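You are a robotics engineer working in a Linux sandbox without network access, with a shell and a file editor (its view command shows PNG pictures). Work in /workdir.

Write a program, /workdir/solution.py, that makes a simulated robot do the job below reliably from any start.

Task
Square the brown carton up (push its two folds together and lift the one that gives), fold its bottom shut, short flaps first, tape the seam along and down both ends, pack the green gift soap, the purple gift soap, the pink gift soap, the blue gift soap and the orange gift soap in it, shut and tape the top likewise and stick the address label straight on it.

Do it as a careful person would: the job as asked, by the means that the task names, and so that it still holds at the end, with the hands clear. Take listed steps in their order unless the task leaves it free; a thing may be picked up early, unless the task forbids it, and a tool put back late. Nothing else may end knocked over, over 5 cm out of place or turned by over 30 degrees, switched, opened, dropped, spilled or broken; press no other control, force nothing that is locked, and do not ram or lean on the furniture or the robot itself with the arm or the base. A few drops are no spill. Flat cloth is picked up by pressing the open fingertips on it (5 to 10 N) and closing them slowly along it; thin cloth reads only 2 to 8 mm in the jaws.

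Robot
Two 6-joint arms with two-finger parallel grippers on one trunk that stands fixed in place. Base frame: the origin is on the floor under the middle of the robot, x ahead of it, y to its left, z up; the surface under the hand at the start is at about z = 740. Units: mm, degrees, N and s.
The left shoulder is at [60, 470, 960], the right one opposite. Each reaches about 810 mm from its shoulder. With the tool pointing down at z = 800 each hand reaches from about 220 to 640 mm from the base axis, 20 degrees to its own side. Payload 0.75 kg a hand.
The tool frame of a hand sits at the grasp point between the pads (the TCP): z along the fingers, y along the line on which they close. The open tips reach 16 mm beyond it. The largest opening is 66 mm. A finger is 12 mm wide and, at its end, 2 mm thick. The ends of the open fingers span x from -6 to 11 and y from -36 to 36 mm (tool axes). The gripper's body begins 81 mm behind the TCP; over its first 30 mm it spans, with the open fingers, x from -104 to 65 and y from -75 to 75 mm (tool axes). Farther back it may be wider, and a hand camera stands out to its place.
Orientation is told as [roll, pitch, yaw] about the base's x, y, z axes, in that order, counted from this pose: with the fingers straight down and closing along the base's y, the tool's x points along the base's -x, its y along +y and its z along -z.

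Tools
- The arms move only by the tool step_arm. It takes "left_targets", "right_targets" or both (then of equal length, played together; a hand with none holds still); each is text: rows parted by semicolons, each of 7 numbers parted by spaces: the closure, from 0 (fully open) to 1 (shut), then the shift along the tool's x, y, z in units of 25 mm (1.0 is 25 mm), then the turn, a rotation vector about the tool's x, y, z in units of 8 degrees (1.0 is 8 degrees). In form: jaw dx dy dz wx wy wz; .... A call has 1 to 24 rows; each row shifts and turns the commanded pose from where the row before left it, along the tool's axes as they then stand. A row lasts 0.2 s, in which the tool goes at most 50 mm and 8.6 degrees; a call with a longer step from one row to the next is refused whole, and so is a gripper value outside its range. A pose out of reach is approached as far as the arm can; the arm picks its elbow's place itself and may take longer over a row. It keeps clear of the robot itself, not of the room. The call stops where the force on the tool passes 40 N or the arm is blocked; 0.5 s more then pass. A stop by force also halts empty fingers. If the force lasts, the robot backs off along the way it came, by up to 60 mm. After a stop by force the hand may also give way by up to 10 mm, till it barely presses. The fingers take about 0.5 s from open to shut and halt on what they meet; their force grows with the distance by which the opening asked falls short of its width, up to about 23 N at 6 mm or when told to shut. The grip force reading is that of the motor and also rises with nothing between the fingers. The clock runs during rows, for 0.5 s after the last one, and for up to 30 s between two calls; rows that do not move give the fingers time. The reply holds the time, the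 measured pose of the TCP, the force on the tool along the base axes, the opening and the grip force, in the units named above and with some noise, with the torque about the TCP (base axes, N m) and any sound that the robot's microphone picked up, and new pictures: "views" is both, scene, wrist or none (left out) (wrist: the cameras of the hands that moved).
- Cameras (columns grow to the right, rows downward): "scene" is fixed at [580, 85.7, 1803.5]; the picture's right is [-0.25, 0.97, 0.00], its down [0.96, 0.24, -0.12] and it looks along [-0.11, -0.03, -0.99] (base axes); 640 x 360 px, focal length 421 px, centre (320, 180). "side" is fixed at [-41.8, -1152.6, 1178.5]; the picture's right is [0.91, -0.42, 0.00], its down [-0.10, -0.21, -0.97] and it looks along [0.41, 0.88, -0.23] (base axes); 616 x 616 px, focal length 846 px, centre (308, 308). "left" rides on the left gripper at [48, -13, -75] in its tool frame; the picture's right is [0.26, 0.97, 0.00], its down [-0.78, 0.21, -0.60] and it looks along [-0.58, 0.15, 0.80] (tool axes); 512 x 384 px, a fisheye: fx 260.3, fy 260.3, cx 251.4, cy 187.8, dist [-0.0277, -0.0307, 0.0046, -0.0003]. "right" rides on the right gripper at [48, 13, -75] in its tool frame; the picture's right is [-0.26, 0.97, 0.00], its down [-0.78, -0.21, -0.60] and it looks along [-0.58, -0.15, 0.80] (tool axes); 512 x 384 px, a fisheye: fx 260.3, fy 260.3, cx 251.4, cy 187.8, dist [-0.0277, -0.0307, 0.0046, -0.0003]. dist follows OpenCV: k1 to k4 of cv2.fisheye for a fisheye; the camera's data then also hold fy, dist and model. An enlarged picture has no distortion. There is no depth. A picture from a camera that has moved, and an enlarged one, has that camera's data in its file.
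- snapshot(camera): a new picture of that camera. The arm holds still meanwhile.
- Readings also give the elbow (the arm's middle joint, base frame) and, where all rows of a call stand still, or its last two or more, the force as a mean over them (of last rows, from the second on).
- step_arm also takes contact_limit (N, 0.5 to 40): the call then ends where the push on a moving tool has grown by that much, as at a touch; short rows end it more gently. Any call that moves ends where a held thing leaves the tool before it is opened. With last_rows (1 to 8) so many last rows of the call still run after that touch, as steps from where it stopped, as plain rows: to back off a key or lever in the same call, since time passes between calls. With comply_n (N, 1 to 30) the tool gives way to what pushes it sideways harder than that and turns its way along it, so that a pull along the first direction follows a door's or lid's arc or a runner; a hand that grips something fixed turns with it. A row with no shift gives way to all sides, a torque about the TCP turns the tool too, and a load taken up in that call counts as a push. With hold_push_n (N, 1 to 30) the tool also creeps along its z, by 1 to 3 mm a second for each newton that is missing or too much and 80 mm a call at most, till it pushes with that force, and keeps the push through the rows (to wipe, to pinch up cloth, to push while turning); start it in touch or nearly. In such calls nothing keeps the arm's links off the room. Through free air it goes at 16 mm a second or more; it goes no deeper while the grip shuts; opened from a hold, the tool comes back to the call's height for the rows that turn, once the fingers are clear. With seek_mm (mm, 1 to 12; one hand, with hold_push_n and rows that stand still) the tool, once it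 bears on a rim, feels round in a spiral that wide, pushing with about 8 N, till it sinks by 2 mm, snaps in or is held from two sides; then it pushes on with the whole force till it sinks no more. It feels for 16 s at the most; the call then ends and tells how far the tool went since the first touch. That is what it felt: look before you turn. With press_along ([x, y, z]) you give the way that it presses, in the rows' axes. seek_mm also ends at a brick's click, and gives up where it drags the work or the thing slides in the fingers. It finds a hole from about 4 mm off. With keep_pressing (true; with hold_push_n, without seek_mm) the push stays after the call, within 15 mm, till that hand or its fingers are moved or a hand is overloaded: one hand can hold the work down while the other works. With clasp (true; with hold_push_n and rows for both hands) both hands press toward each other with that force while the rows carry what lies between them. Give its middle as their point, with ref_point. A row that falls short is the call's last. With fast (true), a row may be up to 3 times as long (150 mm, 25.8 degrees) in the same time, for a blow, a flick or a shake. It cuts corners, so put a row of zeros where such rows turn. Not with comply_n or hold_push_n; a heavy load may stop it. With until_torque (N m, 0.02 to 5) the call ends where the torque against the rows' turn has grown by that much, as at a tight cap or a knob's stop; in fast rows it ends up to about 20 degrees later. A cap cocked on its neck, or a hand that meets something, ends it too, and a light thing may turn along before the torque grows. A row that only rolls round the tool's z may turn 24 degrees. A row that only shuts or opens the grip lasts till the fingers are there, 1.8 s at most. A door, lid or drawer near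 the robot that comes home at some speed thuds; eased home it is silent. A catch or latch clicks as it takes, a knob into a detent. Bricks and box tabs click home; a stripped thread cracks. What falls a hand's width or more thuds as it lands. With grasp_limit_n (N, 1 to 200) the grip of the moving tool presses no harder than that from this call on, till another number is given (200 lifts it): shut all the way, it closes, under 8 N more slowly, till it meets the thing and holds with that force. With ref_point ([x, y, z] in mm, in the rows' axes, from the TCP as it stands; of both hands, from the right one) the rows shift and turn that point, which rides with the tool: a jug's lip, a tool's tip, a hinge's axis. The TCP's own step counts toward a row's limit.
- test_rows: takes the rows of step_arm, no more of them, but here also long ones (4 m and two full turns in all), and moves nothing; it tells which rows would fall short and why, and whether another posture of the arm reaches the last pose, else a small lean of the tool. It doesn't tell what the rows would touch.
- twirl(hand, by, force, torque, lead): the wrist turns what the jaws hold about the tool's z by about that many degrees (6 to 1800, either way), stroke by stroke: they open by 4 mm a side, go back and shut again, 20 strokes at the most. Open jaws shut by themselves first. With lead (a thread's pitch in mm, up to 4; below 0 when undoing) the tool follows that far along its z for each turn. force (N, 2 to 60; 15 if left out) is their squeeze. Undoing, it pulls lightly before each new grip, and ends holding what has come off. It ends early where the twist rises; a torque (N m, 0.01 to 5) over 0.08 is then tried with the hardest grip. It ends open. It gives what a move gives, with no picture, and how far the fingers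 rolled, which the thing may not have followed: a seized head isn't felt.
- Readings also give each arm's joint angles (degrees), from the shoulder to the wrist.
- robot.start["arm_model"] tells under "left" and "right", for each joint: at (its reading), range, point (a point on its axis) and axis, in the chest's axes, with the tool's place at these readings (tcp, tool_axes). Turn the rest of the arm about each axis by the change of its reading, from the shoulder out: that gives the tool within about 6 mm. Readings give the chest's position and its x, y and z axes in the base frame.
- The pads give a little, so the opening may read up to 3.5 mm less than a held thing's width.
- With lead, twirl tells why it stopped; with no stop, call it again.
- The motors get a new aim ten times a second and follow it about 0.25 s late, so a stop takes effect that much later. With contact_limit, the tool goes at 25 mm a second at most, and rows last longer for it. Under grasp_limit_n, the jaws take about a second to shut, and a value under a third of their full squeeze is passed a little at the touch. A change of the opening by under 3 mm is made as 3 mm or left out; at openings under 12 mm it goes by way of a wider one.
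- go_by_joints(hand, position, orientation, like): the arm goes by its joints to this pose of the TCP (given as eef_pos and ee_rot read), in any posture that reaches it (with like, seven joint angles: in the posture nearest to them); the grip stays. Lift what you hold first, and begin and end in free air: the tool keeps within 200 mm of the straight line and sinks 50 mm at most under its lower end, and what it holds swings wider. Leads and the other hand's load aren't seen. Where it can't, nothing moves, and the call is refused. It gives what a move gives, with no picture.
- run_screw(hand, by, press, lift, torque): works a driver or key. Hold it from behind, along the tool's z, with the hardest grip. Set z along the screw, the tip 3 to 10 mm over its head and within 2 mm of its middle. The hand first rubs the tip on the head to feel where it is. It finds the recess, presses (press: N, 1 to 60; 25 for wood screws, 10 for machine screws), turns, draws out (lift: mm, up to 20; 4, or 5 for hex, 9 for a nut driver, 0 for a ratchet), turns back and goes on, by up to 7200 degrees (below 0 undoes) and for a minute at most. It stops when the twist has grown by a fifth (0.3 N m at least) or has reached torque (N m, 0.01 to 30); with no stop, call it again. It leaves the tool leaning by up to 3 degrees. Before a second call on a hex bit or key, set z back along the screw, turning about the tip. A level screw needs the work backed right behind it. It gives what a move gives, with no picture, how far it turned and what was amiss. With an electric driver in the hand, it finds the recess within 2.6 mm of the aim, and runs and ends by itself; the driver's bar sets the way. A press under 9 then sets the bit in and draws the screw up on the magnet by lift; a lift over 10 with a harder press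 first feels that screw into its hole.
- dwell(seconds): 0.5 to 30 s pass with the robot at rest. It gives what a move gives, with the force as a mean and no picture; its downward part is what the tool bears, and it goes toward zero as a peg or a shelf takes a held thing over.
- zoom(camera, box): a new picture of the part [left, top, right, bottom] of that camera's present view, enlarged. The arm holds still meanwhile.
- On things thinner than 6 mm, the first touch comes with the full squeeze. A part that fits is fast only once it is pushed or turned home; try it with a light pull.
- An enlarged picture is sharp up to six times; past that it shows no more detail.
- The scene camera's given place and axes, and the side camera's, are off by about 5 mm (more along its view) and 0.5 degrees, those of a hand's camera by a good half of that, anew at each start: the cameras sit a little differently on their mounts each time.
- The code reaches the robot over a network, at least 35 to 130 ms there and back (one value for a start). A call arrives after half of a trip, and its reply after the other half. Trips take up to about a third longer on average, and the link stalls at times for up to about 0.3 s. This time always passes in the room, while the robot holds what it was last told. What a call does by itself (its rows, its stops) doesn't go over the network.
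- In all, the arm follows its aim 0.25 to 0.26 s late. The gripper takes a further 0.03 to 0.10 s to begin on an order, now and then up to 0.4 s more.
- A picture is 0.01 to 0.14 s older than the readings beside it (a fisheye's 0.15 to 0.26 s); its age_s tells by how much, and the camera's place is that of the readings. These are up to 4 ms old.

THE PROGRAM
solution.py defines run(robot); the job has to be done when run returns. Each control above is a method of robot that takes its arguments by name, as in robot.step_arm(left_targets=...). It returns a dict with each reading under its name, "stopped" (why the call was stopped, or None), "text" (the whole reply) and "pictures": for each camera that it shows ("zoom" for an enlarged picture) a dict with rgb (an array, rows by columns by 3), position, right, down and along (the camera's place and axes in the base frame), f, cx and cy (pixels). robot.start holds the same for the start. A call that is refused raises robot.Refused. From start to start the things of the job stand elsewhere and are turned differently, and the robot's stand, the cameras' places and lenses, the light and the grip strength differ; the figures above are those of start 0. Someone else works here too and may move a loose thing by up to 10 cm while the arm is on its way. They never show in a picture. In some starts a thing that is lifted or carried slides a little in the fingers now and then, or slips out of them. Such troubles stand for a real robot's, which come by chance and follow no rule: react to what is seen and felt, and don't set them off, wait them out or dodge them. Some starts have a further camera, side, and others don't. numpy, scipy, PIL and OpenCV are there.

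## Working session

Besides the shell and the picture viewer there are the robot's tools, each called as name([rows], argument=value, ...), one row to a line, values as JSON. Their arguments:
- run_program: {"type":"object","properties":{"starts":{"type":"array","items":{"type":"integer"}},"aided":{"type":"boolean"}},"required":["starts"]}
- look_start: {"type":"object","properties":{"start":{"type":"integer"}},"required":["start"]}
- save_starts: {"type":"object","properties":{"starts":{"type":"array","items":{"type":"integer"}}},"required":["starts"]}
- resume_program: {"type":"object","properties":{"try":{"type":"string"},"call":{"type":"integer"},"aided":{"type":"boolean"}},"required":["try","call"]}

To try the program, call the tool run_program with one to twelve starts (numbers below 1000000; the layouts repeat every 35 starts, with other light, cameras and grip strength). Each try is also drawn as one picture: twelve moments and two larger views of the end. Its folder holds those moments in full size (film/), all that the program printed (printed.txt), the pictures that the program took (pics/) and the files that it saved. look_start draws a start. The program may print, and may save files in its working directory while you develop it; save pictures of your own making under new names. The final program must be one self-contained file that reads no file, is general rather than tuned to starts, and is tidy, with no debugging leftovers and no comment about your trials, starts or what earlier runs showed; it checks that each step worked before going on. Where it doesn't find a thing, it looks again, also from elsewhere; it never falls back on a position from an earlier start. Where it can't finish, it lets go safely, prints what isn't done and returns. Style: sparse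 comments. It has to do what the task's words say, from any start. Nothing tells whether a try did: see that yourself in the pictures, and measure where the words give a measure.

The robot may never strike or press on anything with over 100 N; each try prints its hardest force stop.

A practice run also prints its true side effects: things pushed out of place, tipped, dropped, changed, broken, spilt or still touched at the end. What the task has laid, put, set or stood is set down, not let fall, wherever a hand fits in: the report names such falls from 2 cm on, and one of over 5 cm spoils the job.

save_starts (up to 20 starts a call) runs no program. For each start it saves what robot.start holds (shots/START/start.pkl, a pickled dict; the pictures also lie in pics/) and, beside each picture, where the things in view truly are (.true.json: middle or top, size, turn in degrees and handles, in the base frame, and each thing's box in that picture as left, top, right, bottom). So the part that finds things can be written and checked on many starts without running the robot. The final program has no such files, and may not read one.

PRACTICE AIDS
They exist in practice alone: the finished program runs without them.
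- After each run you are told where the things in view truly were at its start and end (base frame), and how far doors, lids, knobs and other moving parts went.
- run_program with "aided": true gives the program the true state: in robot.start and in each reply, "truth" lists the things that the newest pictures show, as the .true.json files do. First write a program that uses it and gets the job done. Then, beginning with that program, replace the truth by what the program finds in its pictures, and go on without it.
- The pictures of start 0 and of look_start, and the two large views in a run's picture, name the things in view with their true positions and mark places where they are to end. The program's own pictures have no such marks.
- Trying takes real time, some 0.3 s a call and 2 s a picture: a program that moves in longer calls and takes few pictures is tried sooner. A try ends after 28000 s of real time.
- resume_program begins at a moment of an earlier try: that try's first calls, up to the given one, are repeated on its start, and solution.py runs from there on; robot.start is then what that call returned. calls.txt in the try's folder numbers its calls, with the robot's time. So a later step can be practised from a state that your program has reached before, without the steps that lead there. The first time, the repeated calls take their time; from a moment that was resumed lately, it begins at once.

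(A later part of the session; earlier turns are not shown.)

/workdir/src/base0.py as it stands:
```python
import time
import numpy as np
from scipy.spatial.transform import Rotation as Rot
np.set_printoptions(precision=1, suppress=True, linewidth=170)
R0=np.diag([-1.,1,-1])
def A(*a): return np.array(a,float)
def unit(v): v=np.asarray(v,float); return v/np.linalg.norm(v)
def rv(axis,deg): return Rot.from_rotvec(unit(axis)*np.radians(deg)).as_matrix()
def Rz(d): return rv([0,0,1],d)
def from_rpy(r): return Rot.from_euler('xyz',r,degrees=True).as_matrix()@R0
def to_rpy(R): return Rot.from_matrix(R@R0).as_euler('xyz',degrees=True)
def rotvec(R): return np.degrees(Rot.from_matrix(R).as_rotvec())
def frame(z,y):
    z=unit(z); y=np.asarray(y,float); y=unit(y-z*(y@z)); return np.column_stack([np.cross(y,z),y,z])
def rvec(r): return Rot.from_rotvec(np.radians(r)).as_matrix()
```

View /workdir/v/a.png

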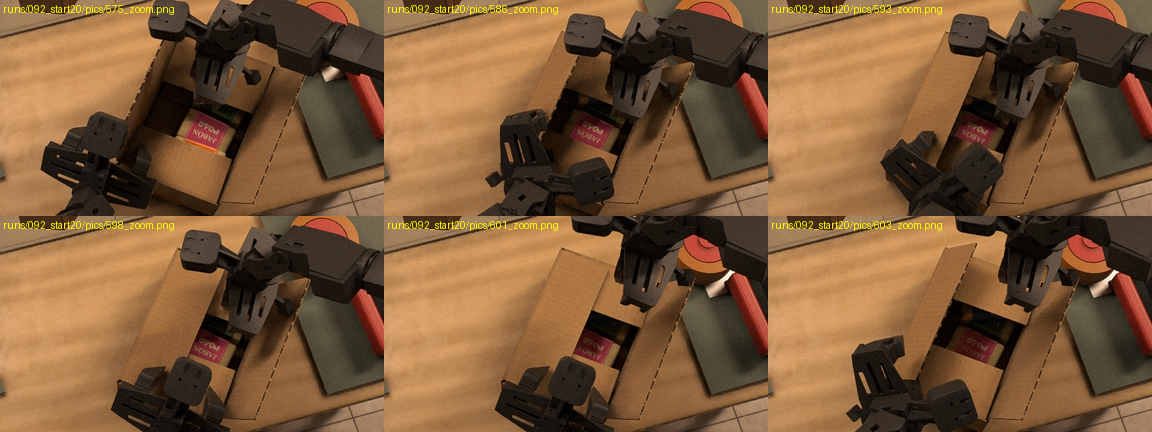

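```bash
cd /workdir && ls && ls src && cat mk.sh && wc -l src/*.py
```

```text
__pycache__
camfit.py
dry.py
hist.py
idfit.py
last.sh
lib1.py
mk.sh
mont.py
pics
rect.py
rect2.py
runs
shots
side.sh
solution.py
src
start0
t1.py
t10.py
t2.py
t3.py
t4.py
t5.py
t6.py
t7.py
t8.py
t9.py
tab.py
tab2.py
v
arm0.py
arm1.py
base0.py
dev.py
e1.py
e2.py
e3.py
st.py
#!/bin/bash
cd /workdir; cat src/base0.py src/arm1.py src/dev.py src/st.py "$@" > solution.py; python3 -m py_compile solution.py
  134 src/arm0.py
  234 src/arm1.py
   15 src/base0.py
   33 src/dev.py
   24 src/e1.py
    4 src/e2.py
    5 src/e3.py
  141 src/st.py
  590 total
```

```bash
cd /workdir && cat src/base0.py src/arm1.py src/dev.py
```

```text
import time
import numpy as np
from scipy.spatial.transform import Rotation as Rot
np.set_printoptions(precision=1, suppress=True, linewidth=170)
R0=np.diag([-1.,1,-1])
def A(*a): return np.array(a,float)
def unit(v): v=np.asarray(v,float); return v/np.linalg.norm(v)
def rv(axis,deg): return Rot.from_rotvec(unit(axis)*np.radians(deg)).as_matrix()
def Rz(d): return rv([0,0,1],d)
def from_rpy(r): return Rot.from_euler('xyz',r,degrees=True).as_matrix()@R0
def to_rpy(R): return Rot.from_matrix(R@R0).as_euler('xyz',degrees=True)
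def rotvec(R): return np.degrees(Rot.from_matrix(R).as_rotvec())
def frame(z,y):
    z=unit(z); y=np.asarray(y,float); y=unit(y-z*(y@z)); return np.column_stack([np.cross(y,z),y,z])
def rvec(r): return Rot.from_rotvec(np.radians(r)).as_matrix()
SIDE={'left':-1.,'right':1.}
LIM=np.array([[-175,175],[-104,70],[2,178],[-175,175],[-105,126],[-175,175]],float)
STICK=A(.13,.29,.2,.18,.24,.13)
STICK_LOAD=A(0,.055,.045,0,0,0)
SAG=A(0,.11,.1,.6,.35,0)
KP=1.8*A(43,265,227,10,37,10.4)
TIP=A(0,0,16)
NOISE=A(.2,4,2,.06,.3,.05)
Z=A(0,0,1)
O=np.zeros(3)
def tn(a): return np.tan(np.radians(a))
def sn(a): return np.sin(np.radians(a))
def cs(a): return np.cos(np.radians(a))
def Ry(d):
    c,s=np.cos(np.radians(d)),np.sin(np.radians(d)); return np.array([[c,0,s],[0,1,0],[-s,0,c]])
def Rz(d):
    c,s=np.cos(np.radians(d)),np.sin(np.radians(d)); return np.array([[c,-s,0],[s,c,0],[0,0,1]])
def shoulder(h): return A(60,-470*SIDE[h],960)
def chain(h,q):
    s=SIDE[h]; B=Rz(s*q[0]); U=B@Ry(q[1]); F=B@Ry(q[1]+q[2]); G=F@Rz(s*q[3]); W=G@Ry(q[4]); R=W@Rz(s*q[5])
    o=shoulder(h); e=o+U@A(60,0,300); w=e+F@A(0,0,300)
    return w+199.7*R[:,2],R,[(o,A(0,0,s)),(o,B[:,1]),(e,B[:,1]),(w,s*F[:,2]),(w,G[:,1]),(w,s*R[:,2])]
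def fk(h,q): return chain(h,q)[:2]
def jac(h,q,tip=TIP):
    p,R,ax=chain(h,q); X=p+R@tip
    return np.array([np.r_[np.cross(a,X-o)/1000,a] for o,a in ax]).T
def weight(h,q,load=0):
    p,R,ax=chain(h,q); o,e,w=ax[1][0],ax[2][0],ax[3][0]
    M=[(1,.8,o+.8*(e-o)),(2,1.1,(e+w)/2),(5,1.1,w+90*R[:,2]),(5,load,p+60*R[:,2])]
    return np.array([sum(m*9.81e-3*((c-o)[0]*a[1]-(c-o)[1]*a[0]) for k,m,c in M if k>=j) for j,(o,a) in enumerate(ax)])
def wrap(a): return (a+180)%360-180
def ik_all(h,p,R):
    s=SIDE[h]; w=p-199.7*R[:,2]-shoulder(h)
    d=np.linalg.norm(w); U=np.hypot(60,300)
    if d>U+299: return []
    psi=np.degrees(np.arctan2(w[1],w[0]))
    a=np.degrees(np.arccos(np.clip((U*U+d*d-300**2)/(2*U*d),-1,1)))
    e=180-np.degrees(np.arccos(np.clip((U*U+300**2-d*d)/(2*U*300),-1,1)))
    up=np.degrees(np.arctan2(np.hypot(w[0],w[1]),w[2]))-a
    q2=up-11.31; q4=e+11.31
    W=(Rz(psi)@Ry(q2+q4)).T@R
    out=[]
    for sg in (1,-1):
        b=sg*np.degrees(np.arccos(np.clip(W[2,2],-1,1)))
        al=np.degrees(np.arctan2(sg*W[1,2],sg*W[0,2])); ga=np.degrees(np.arctan2(sg*W[2,1],-sg*W[2,0]))
        out.append(A(s*psi,q2,q4,s*al,b,s*ga))
    return out
def margin(q): return float(np.min(np.minimum(q-LIM[:,0],LIM[:,1]-q)))
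def ik(h,p,R,near=None):
    c=[q for q in ik_all(h,np.asarray(p,float),R) if margin(q)>0]
    if not c: return None
    if near is None: return c[0]
    return min(c,key=lambda q:np.abs(q-near).max())
def aim(az,el,roll=0):
    return Rz(az)@Ry(90+el)@Rz(roll)
class Hand:
    def __init__(s,name):
        s.name=name; s.jaw=0.; s.bias=np.zeros(6); s.load=0.; s.lean=np.zeros(6); s.tip=TIP; s.push=np.zeros(3)
    @property
    def X(s): return s.p+s.R@s.tip
    @property
    def gX(s): return s.gp+s.gR@s.tip
    def rest(s):
        s.gp,s.gR,s.gq=s.p.copy(),s.R.copy(),s.q.copy(); s.cp,s.cR=s.gp,s.gR; s.lean=np.zeros(6); s.push=np.zeros(3)
class Bot:
    def __init__(s,robot):
        s.robot=robot; s.H={h:Hand(h) for h in SIDE}; s.truth={}; s.n=0; s.hist=[]
        s.take(robot.start)
        for H in s.H.values(): H.rest()
        s.L,s.R=s.H['left'],s.H['right']
    def take(s,r):
        s.r=r
        if 'left_eef_pos' in r:
            s.t=r['time_s']
            for h,H in s.H.items():
                H.p=np.array(r[h+'_eef_pos'],float); H.R=from_rpy(r[h+'_ee_rot']); H.F=np.array(r.get(h+'_mean force',r[h+'_force']),float)
                H.T=np.array(r[h+'_wrist_torque']); H.gap=r[h+'_finger_gap']; H.ff=r[h+'_finger_force']
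                H.q=np.delete(np.array(r[h+'_joint angles'],float),2)
                q=ik(h,H.p,H.R,H.q)
                if q is not None and abs(H.q[4])>8 and np.abs(q-H.q).max()<5: H.q=q
        for t in r.get('truth',None) or []: s.truth[t['name'].replace('brown carton ','')]=dict(t,t=s.t)
        return r
    def call(s,f,**k):
        s.n+=1
        return s.take(getattr(s.robot,f)(**k))
    def rows(s,H,path):
        "path: (X,R,jaw,F) a row; gives the commands that make the soft joints follow it"
        out=[]; q0=H.gq; lean=H.lean; cp,cR=H.cp,H.cR
        for X,R,jaw,F in path:
            p=X-R@H.tip; q=ik(H.name,p,R,q0)
            assert q is not None,('unreachable',H.name,X,to_rpy(R))
            assert np.abs(q-q0).max()<60,('branch',H.name,q0,q)
            lean=np.clip(lean+(q-q0)/0.04,-1,1); q0=q
            g=weight(H.name,q,H.load)
            p2,R2=fk(H.name,q+H.bias-SAG*g+(STICK+STICK_LOAD*np.abs(g))*lean+np.degrees(jac(H.name,q,H.tip)[:3].T@F/KP))
            k=int(max(np.linalg.norm(p2-cp)/49,np.linalg.norm(rotvec(cR.T@R2))/8.5))+1
            r=rotvec(cR.T@R2)
            for i in range(1,k+1): out.append(dict(cp=cp+(p2-cp)*i/k,cR=cR@rvec(r*i/k),gp=p,gR=R,gq=q,lean=lean,jaw=jaw,push=F))
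            cp,cR=p2,R2
        return out
    def play(s,paths,**kw):
        paths={h:s.rows(s.H[h],v) for h,v in paths.items()}
        n=max(len(v) for v in paths.values())
        paths={h:v+[v[-1]]*(n-len(v)) for h,v in paths.items()}
        for i in range(0,n,24):
            args={}
            for h,v in paths.items():
                H=s.H[h]; p,R=H.cp,H.cR; rows=[]
                for w in v[i:i+24]:
                    rows.append('%.4f %.5f %.5f %.5f %.5f %.5f %.5f'%(w['jaw'],*R.T@(w['cp']-p)/25,*rotvec(R.T@w['cR'])/8)); p,R=w['cp'],w['cR']
                args[h+'_targets']=';'.join(rows)
            r=s.call('step_arm',views='none',**args,**kw)
            for h,v in paths.items():
                H=s.H[h]; H.__dict__.update(v[min(i+24,n)-1])
                if r['stopped']: H.rest()
                s.hist.append(dict(h=h,n=s.n,qc=ik(h,H.cp,H.cR,H.q),q=H.q,gq=H.gq,F=H.F,T=H.T,lean=H.lean))
            if r['stopped']:
                for H in s.H.values(): H.rest()
                print('STOP',s.n,r['stopped']); return r
            for ln in r['text'].split('\n'):
                if any(w in ln for w in('short','sound','heard','click','thud')): print('NOTE',s.n,ln)
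        return r
    def line(s,h,way,v=100,w=40,n=None):
        "way: list of dict(X=,R=,jaw=,F=) or tuples (X,R,jaw,F); None keeps"
        H=s.H[h]; X,R,j,F=H.gX,H.gR,H.jaw,H.push; out=[]
        for wp in way:
            wp=tuple(wp)+(None,)*(4-len(wp))
            X2=X if wp[0] is None else np.array(wp[0],float); R2=R if wp[1] is None else wp[1]; j=j if wp[2] is None else wp[2]
            F2=F if wp[3] is None else np.array(wp[3],float)
            r=rotvec(R.T@R2); k=n or max(1,int(np.ceil(max(np.linalg.norm(X2-X)/(v*.2),np.linalg.norm(r)/(min(w,38)*.2),np.linalg.norm(F2-F)/3))))
            for i in range(1,k+1): out.append((X+(X2-X)*i/k,R@rvec(r*i/k),j,F+(F2-F)*i/k))
            X,R,F=X2,R2,F2
        return out
    def move(s,h,*way,v=100,w=38,**kw): return s.play({h:s.line(h,way,v,w)},**kw)
    def both(s,wl,wr,v=100,w=38,**kw): return s.play({'left':s.line('left',wl,v,w),'right':s.line('right',wr,v,w)},**kw)
    def grip(s,h,j,rows=3,**kw): H=s.H[h]; return s.play({h:[(H.gX,H.gR,j,H.push)]*rows},**kw)
    def jump(s,h,X,R,q=None):
        H=s.H[h]; p=np.array(X,float)-R@H.tip; q=ik(h,p,R) if q is None else q
        assert q is not None,('unreachable',h,p)
        r=s.call('go_by_joints',hand=h,position=[float(x) for x in p],orientation=[float(x) for x in to_rpy(R)],like=[float(x) for x in np.insert(q,2,0)])
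        H.rest()
        if r['stopped']: print('STOP',r['stopped'])
        else: H.cp,H.cR,H.gp,H.gR=p,R,p,R; H.gq=ik(h,p,R,H.q)
    def trim(s,*hs,n=2,tol=1.0):
        for i in range(n):
            todo=[s.H[h] for h in hs if np.linalg.norm(s.H[h].gX-s.H[h].X)>tol]
            if not todo: break
            for H in todo:
                e=H.gq-H.q; big=np.abs(e)>0.05
                H.bias=np.clip(H.bias+.7*e*(np.abs(H.lean)>.99)*big,-.35,.35)
                H.lean=np.where(big,np.sign(e),H.lean)
            s.play({H.name:[(H.gX,H.gR,H.jaw,H.push)]*2 for H in todo})
    def resist(s,H):
        "the force that would take up the joints' lag"
        W=jac(H.name,H.q,H.tip)[:3].T/NOISE[:,None]
        return np.linalg.solve(W.T@W+np.eye(3)/25,W.T@(np.radians(H.gq-H.q)*KP/NOISE))
    def follow(s,paths,fmax=12,tol=4,tries=3,v=60,gain=.7):
        for i in range(len(next(iter(paths.values())))):
            for k in range(tries):
                rows={}
                for h,way in paths.items():
                    H=s.H[h]; J=jac(h,H.q,H.tip)[:3]; c,V=np.linalg.eigh(1000*(J/KP)@J.T)
                    F=V@np.clip(V.T@H.push+gain*np.minimum(1/c,1.2)*(V.T@(H.gX-H.X)),-fmax,fmax)
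                    rows[h]=s.line(h,[(way[i][0],way[i][1],None,F)],v)
                r=s.play(rows)
                if r['stopped']: return False
                if all(np.linalg.norm(s.H[h].gX-s.H[h].X)<tol for h in paths): break
        return True
    def go(s,h,*way,tol=1.0,**kw):
        r=s.move(h,*way,**kw)
        if not r['stopped']: s.trim(h,tol=tol)
        return r
    def show(s,tag,h=None):
        for H in ([s.H[h]] if h else s.H.values()):
            print(f'#{s.n} {tag} {H.name[0]} X',H.X,'err',H.X-H.gX,'push',H.push,'F',H.F,'gap',H.gap)
    def snap(s,cam): return s.call('snapshot',camera=cam)['pictures'][cam]
    def zoom(s,cam,X,size):
        p=s.cams[cam]; Hh,W=p['rgb'].shape[:2]
        d=np.array(X)-p['position']; z=d@p['along']; c=A(p['cx']+p['f']*(d@p['right'])/z,p['cy']+p['f']*(d@p['down'])/z)
        hh=min(size*p['f']/z/2,Hh/2); w=hh*W/Hh
        c=np.clip(c,[w,hh],[W-w,Hh-hh])
        return s.call('zoom',camera=cam,box=[int(c[0]-w),int(c[1]-hh),int(c[0]+w),int(c[1]+hh)])['pictures']['zoom']
    def carton(s):
        T=s.truth; o=[]
        for k in ['right wall','left wall','back wall','left bottom flap','right bottom flap','front bottom flap','back bottom flap','left top flap','right top flap','front top flap','back top flap']:
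            if k in T and T[k]['t']>=s.t-1.5: o.append(''.join(w[0] for w in k.split()[:2])+'=%.0f'%T[k]['now'])
        c=T.get('brown carton')
        if c and c['t']>=s.t-1.5: o.append('C%s y%.0f t%.0f'%(c['centre'],c['yaw'],c['tilt']))
        print(f'#{s.n} carton',' '.join(o))
    def arc(s,h,*qs,v=150,w=38):
        H=s.H[h]; q0=H.gq; out=[]
        for q in qs:
            P=[fk(h,q0+(q-q0)*t) for t in np.linspace(0,1,21)]
            k=int(20*max(max(np.linalg.norm(a[0]-c[0])/(v*.2),np.linalg.norm(rotvec(a[1].T@c[1]))/(w*.2)) for a,c in zip(P,P[1:])))+1
            for i in range(1,k+1):
                p,R=fk(h,q0+(q-q0)*i/k); out.append((p+R@H.tip,R,H.jaw,np.zeros(3)))
            q0=q
        return out
    def sync(s,h):
        H=s.H[h]; q=ik(h,H.cp,H.cR,H.gq)
        s.call('go_by_joints',hand=h,position=[float(x) for x in H.cp],orientation=[float(x) for x in to_rpy(H.cR)],like=[float(x) for x in np.insert(q,2,0)])
    def glide(s,h,*qs,**kw):
        H=s.H[h]; todo=[]; q0=H.gq; H.bias=np.zeros(6); s.sync(h)
        for q in qs:
            if q0[4]*q[4]<0:
                t=np.clip((abs(q0[4])+A(-14,14))/abs(q-q0)[4],0,1)
                s.play({h:s.arc(h,*todo,q0+(q-q0)*t[0],**kw)}); todo=[]
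                k=q0+(q-q0)*t[1]; p,R=fk(h,k); s.jump(h,p+R@H.tip,R,k)
            todo.append(q); q0=q
        return s.play({h:s.arc(h,*todo,**kw)})
    def swing(s,h,X,R,near=None,**kw):
        H=s.H[h]; q=ik(h,np.array(X,float)-R@H.tip,R,H.gq if near is None else near); assert q is not None,('unreachable',h,X)
        return s.play({h:s.arc(h,q,**kw)})
def track(h,poses,tip,q):
    out=[]
    for X,R in poses:
        c=ik_all(h,X-R@tip,R)
        if not c: return None
        q2=min(c,key=lambda k:np.abs(wrap(k-q)).max()); q=q+wrap(q2-q); out.append(q)
    return np.array(out)
def branches(h,poses,tip):
    X,R=poses[0]; out=[]
    for q in ik_all(h,X-R@tip,R):
        T=track(h,poses,tip,q)
        if T is not None: out.append((min(min(margin(k) for k in T),2*np.abs(T[:,4]).min()),T))
    return sorted(out,key=lambda t:-t[0])
def prepare(b,h,options,park):
    "options: lists of poses; goes to park in the posture that serves the best of them"
    H=b.H[h]; best=None
    for i,poses in enumerate(options):
        for m,T in branches(h,[(park,poses[0][1])]+poses,H.tip)[:1]:
            if best is None or m>best[0]: best=(m,T,i)
    m,T,i=best; print(h,'margin %.0f'%m,i,T[1],T[-1])
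    b.jump(h,park,options[i][0][1],T[0]); return i
import pickle,os,glob
KEEP='load cp cR gp gR gq lean bias jaw push tip'.split()
def begin(robot,frm=None):
    "frm: (run dir, call) when resumed"
    b=Bot(robot)
    if frm:
        S=pickle.load(open(f'/workdir/runs/{frm[0]}/state.pkl','rb'))
        b.n=frm[1]; b.log={k:v for k,v in S['log'].items() if k<=b.n}; b.cams=S['cams']; b.v={}
        if b.n in b.log and 'v' in b.log[b.n]:
            for h,H in b.H.items(): H.__dict__.update(b.log[b.n][h])
            b.v=pickle.loads(b.log[b.n]['v']); b.truth=dict(b.log[b.n]['truth'],**b.truth)
        else: print('no mark')
    else:
        b.log={}; b.cams=robot.start['pictures']; b.v={}
    return b
def mark(b,tag=''):
    b.log[b.n]={h:{k:getattr(H,k) for k in KEEP} for h,H in b.H.items()}; b.log[b.n]['v']=pickle.dumps(b.v); b.log[b.n]['truth']=dict(b.truth)
    pickle.dump({'log':b.log,'cams':b.cams,'hist':b.hist},open('state.pkl','wb')); print('MARK',b.n,tag,'t',b.t)
def gunR(azd,th):
    d=Rz(azd)@A(1,0,0)
    gx=-Z*cs(th)-d*sn(th); gy=-d*cs(th)+Z*sn(th)
    return np.column_stack([gx,gy,np.cross(gx,gy)])
def true_gun(b):
    from scipy.optimize import least_squares
    g=b.truth['red tape gun']; hp=A(*g['handles'][0]); d=A(*g['centre'])-hp; G0=b.R.R@b.v['G']
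    def f(r):
        G=rvec(r)@G0; return np.r_[G@A(93.5,17.5,0)-d,2*(np.degrees(np.arccos(G[2,2]))-g['tilt']),.01*r]
    G=rvec(least_squares(f,O+.01).x)@G0
    return hp+G@A(232.5,-33,0),G,rotvec(G0.T@G)
def gunlook(b,C,dl,tag,size=330,at=None):
    H=b.R; b.zoom('side',H.X+Z*40 if at is None else at,size); X,G,r=true_gun(b); M=Rz(dl).T
    f=lambda v:(M@v)[[1,0,2]]
    print(b.n,tag,'unz read',f(H.X-C),'true',f(X-C),'tilt %.0f cock %.0f'%(np.degrees(np.arctan2(-f(G[:,0])[0],-G[2,0])),np.degrees(np.arcsin(f(G[:,0])[1]))),'push',f(H.push),'res',f(b.resist(H)),'F',f(H.F),'gap',H.gap)
```

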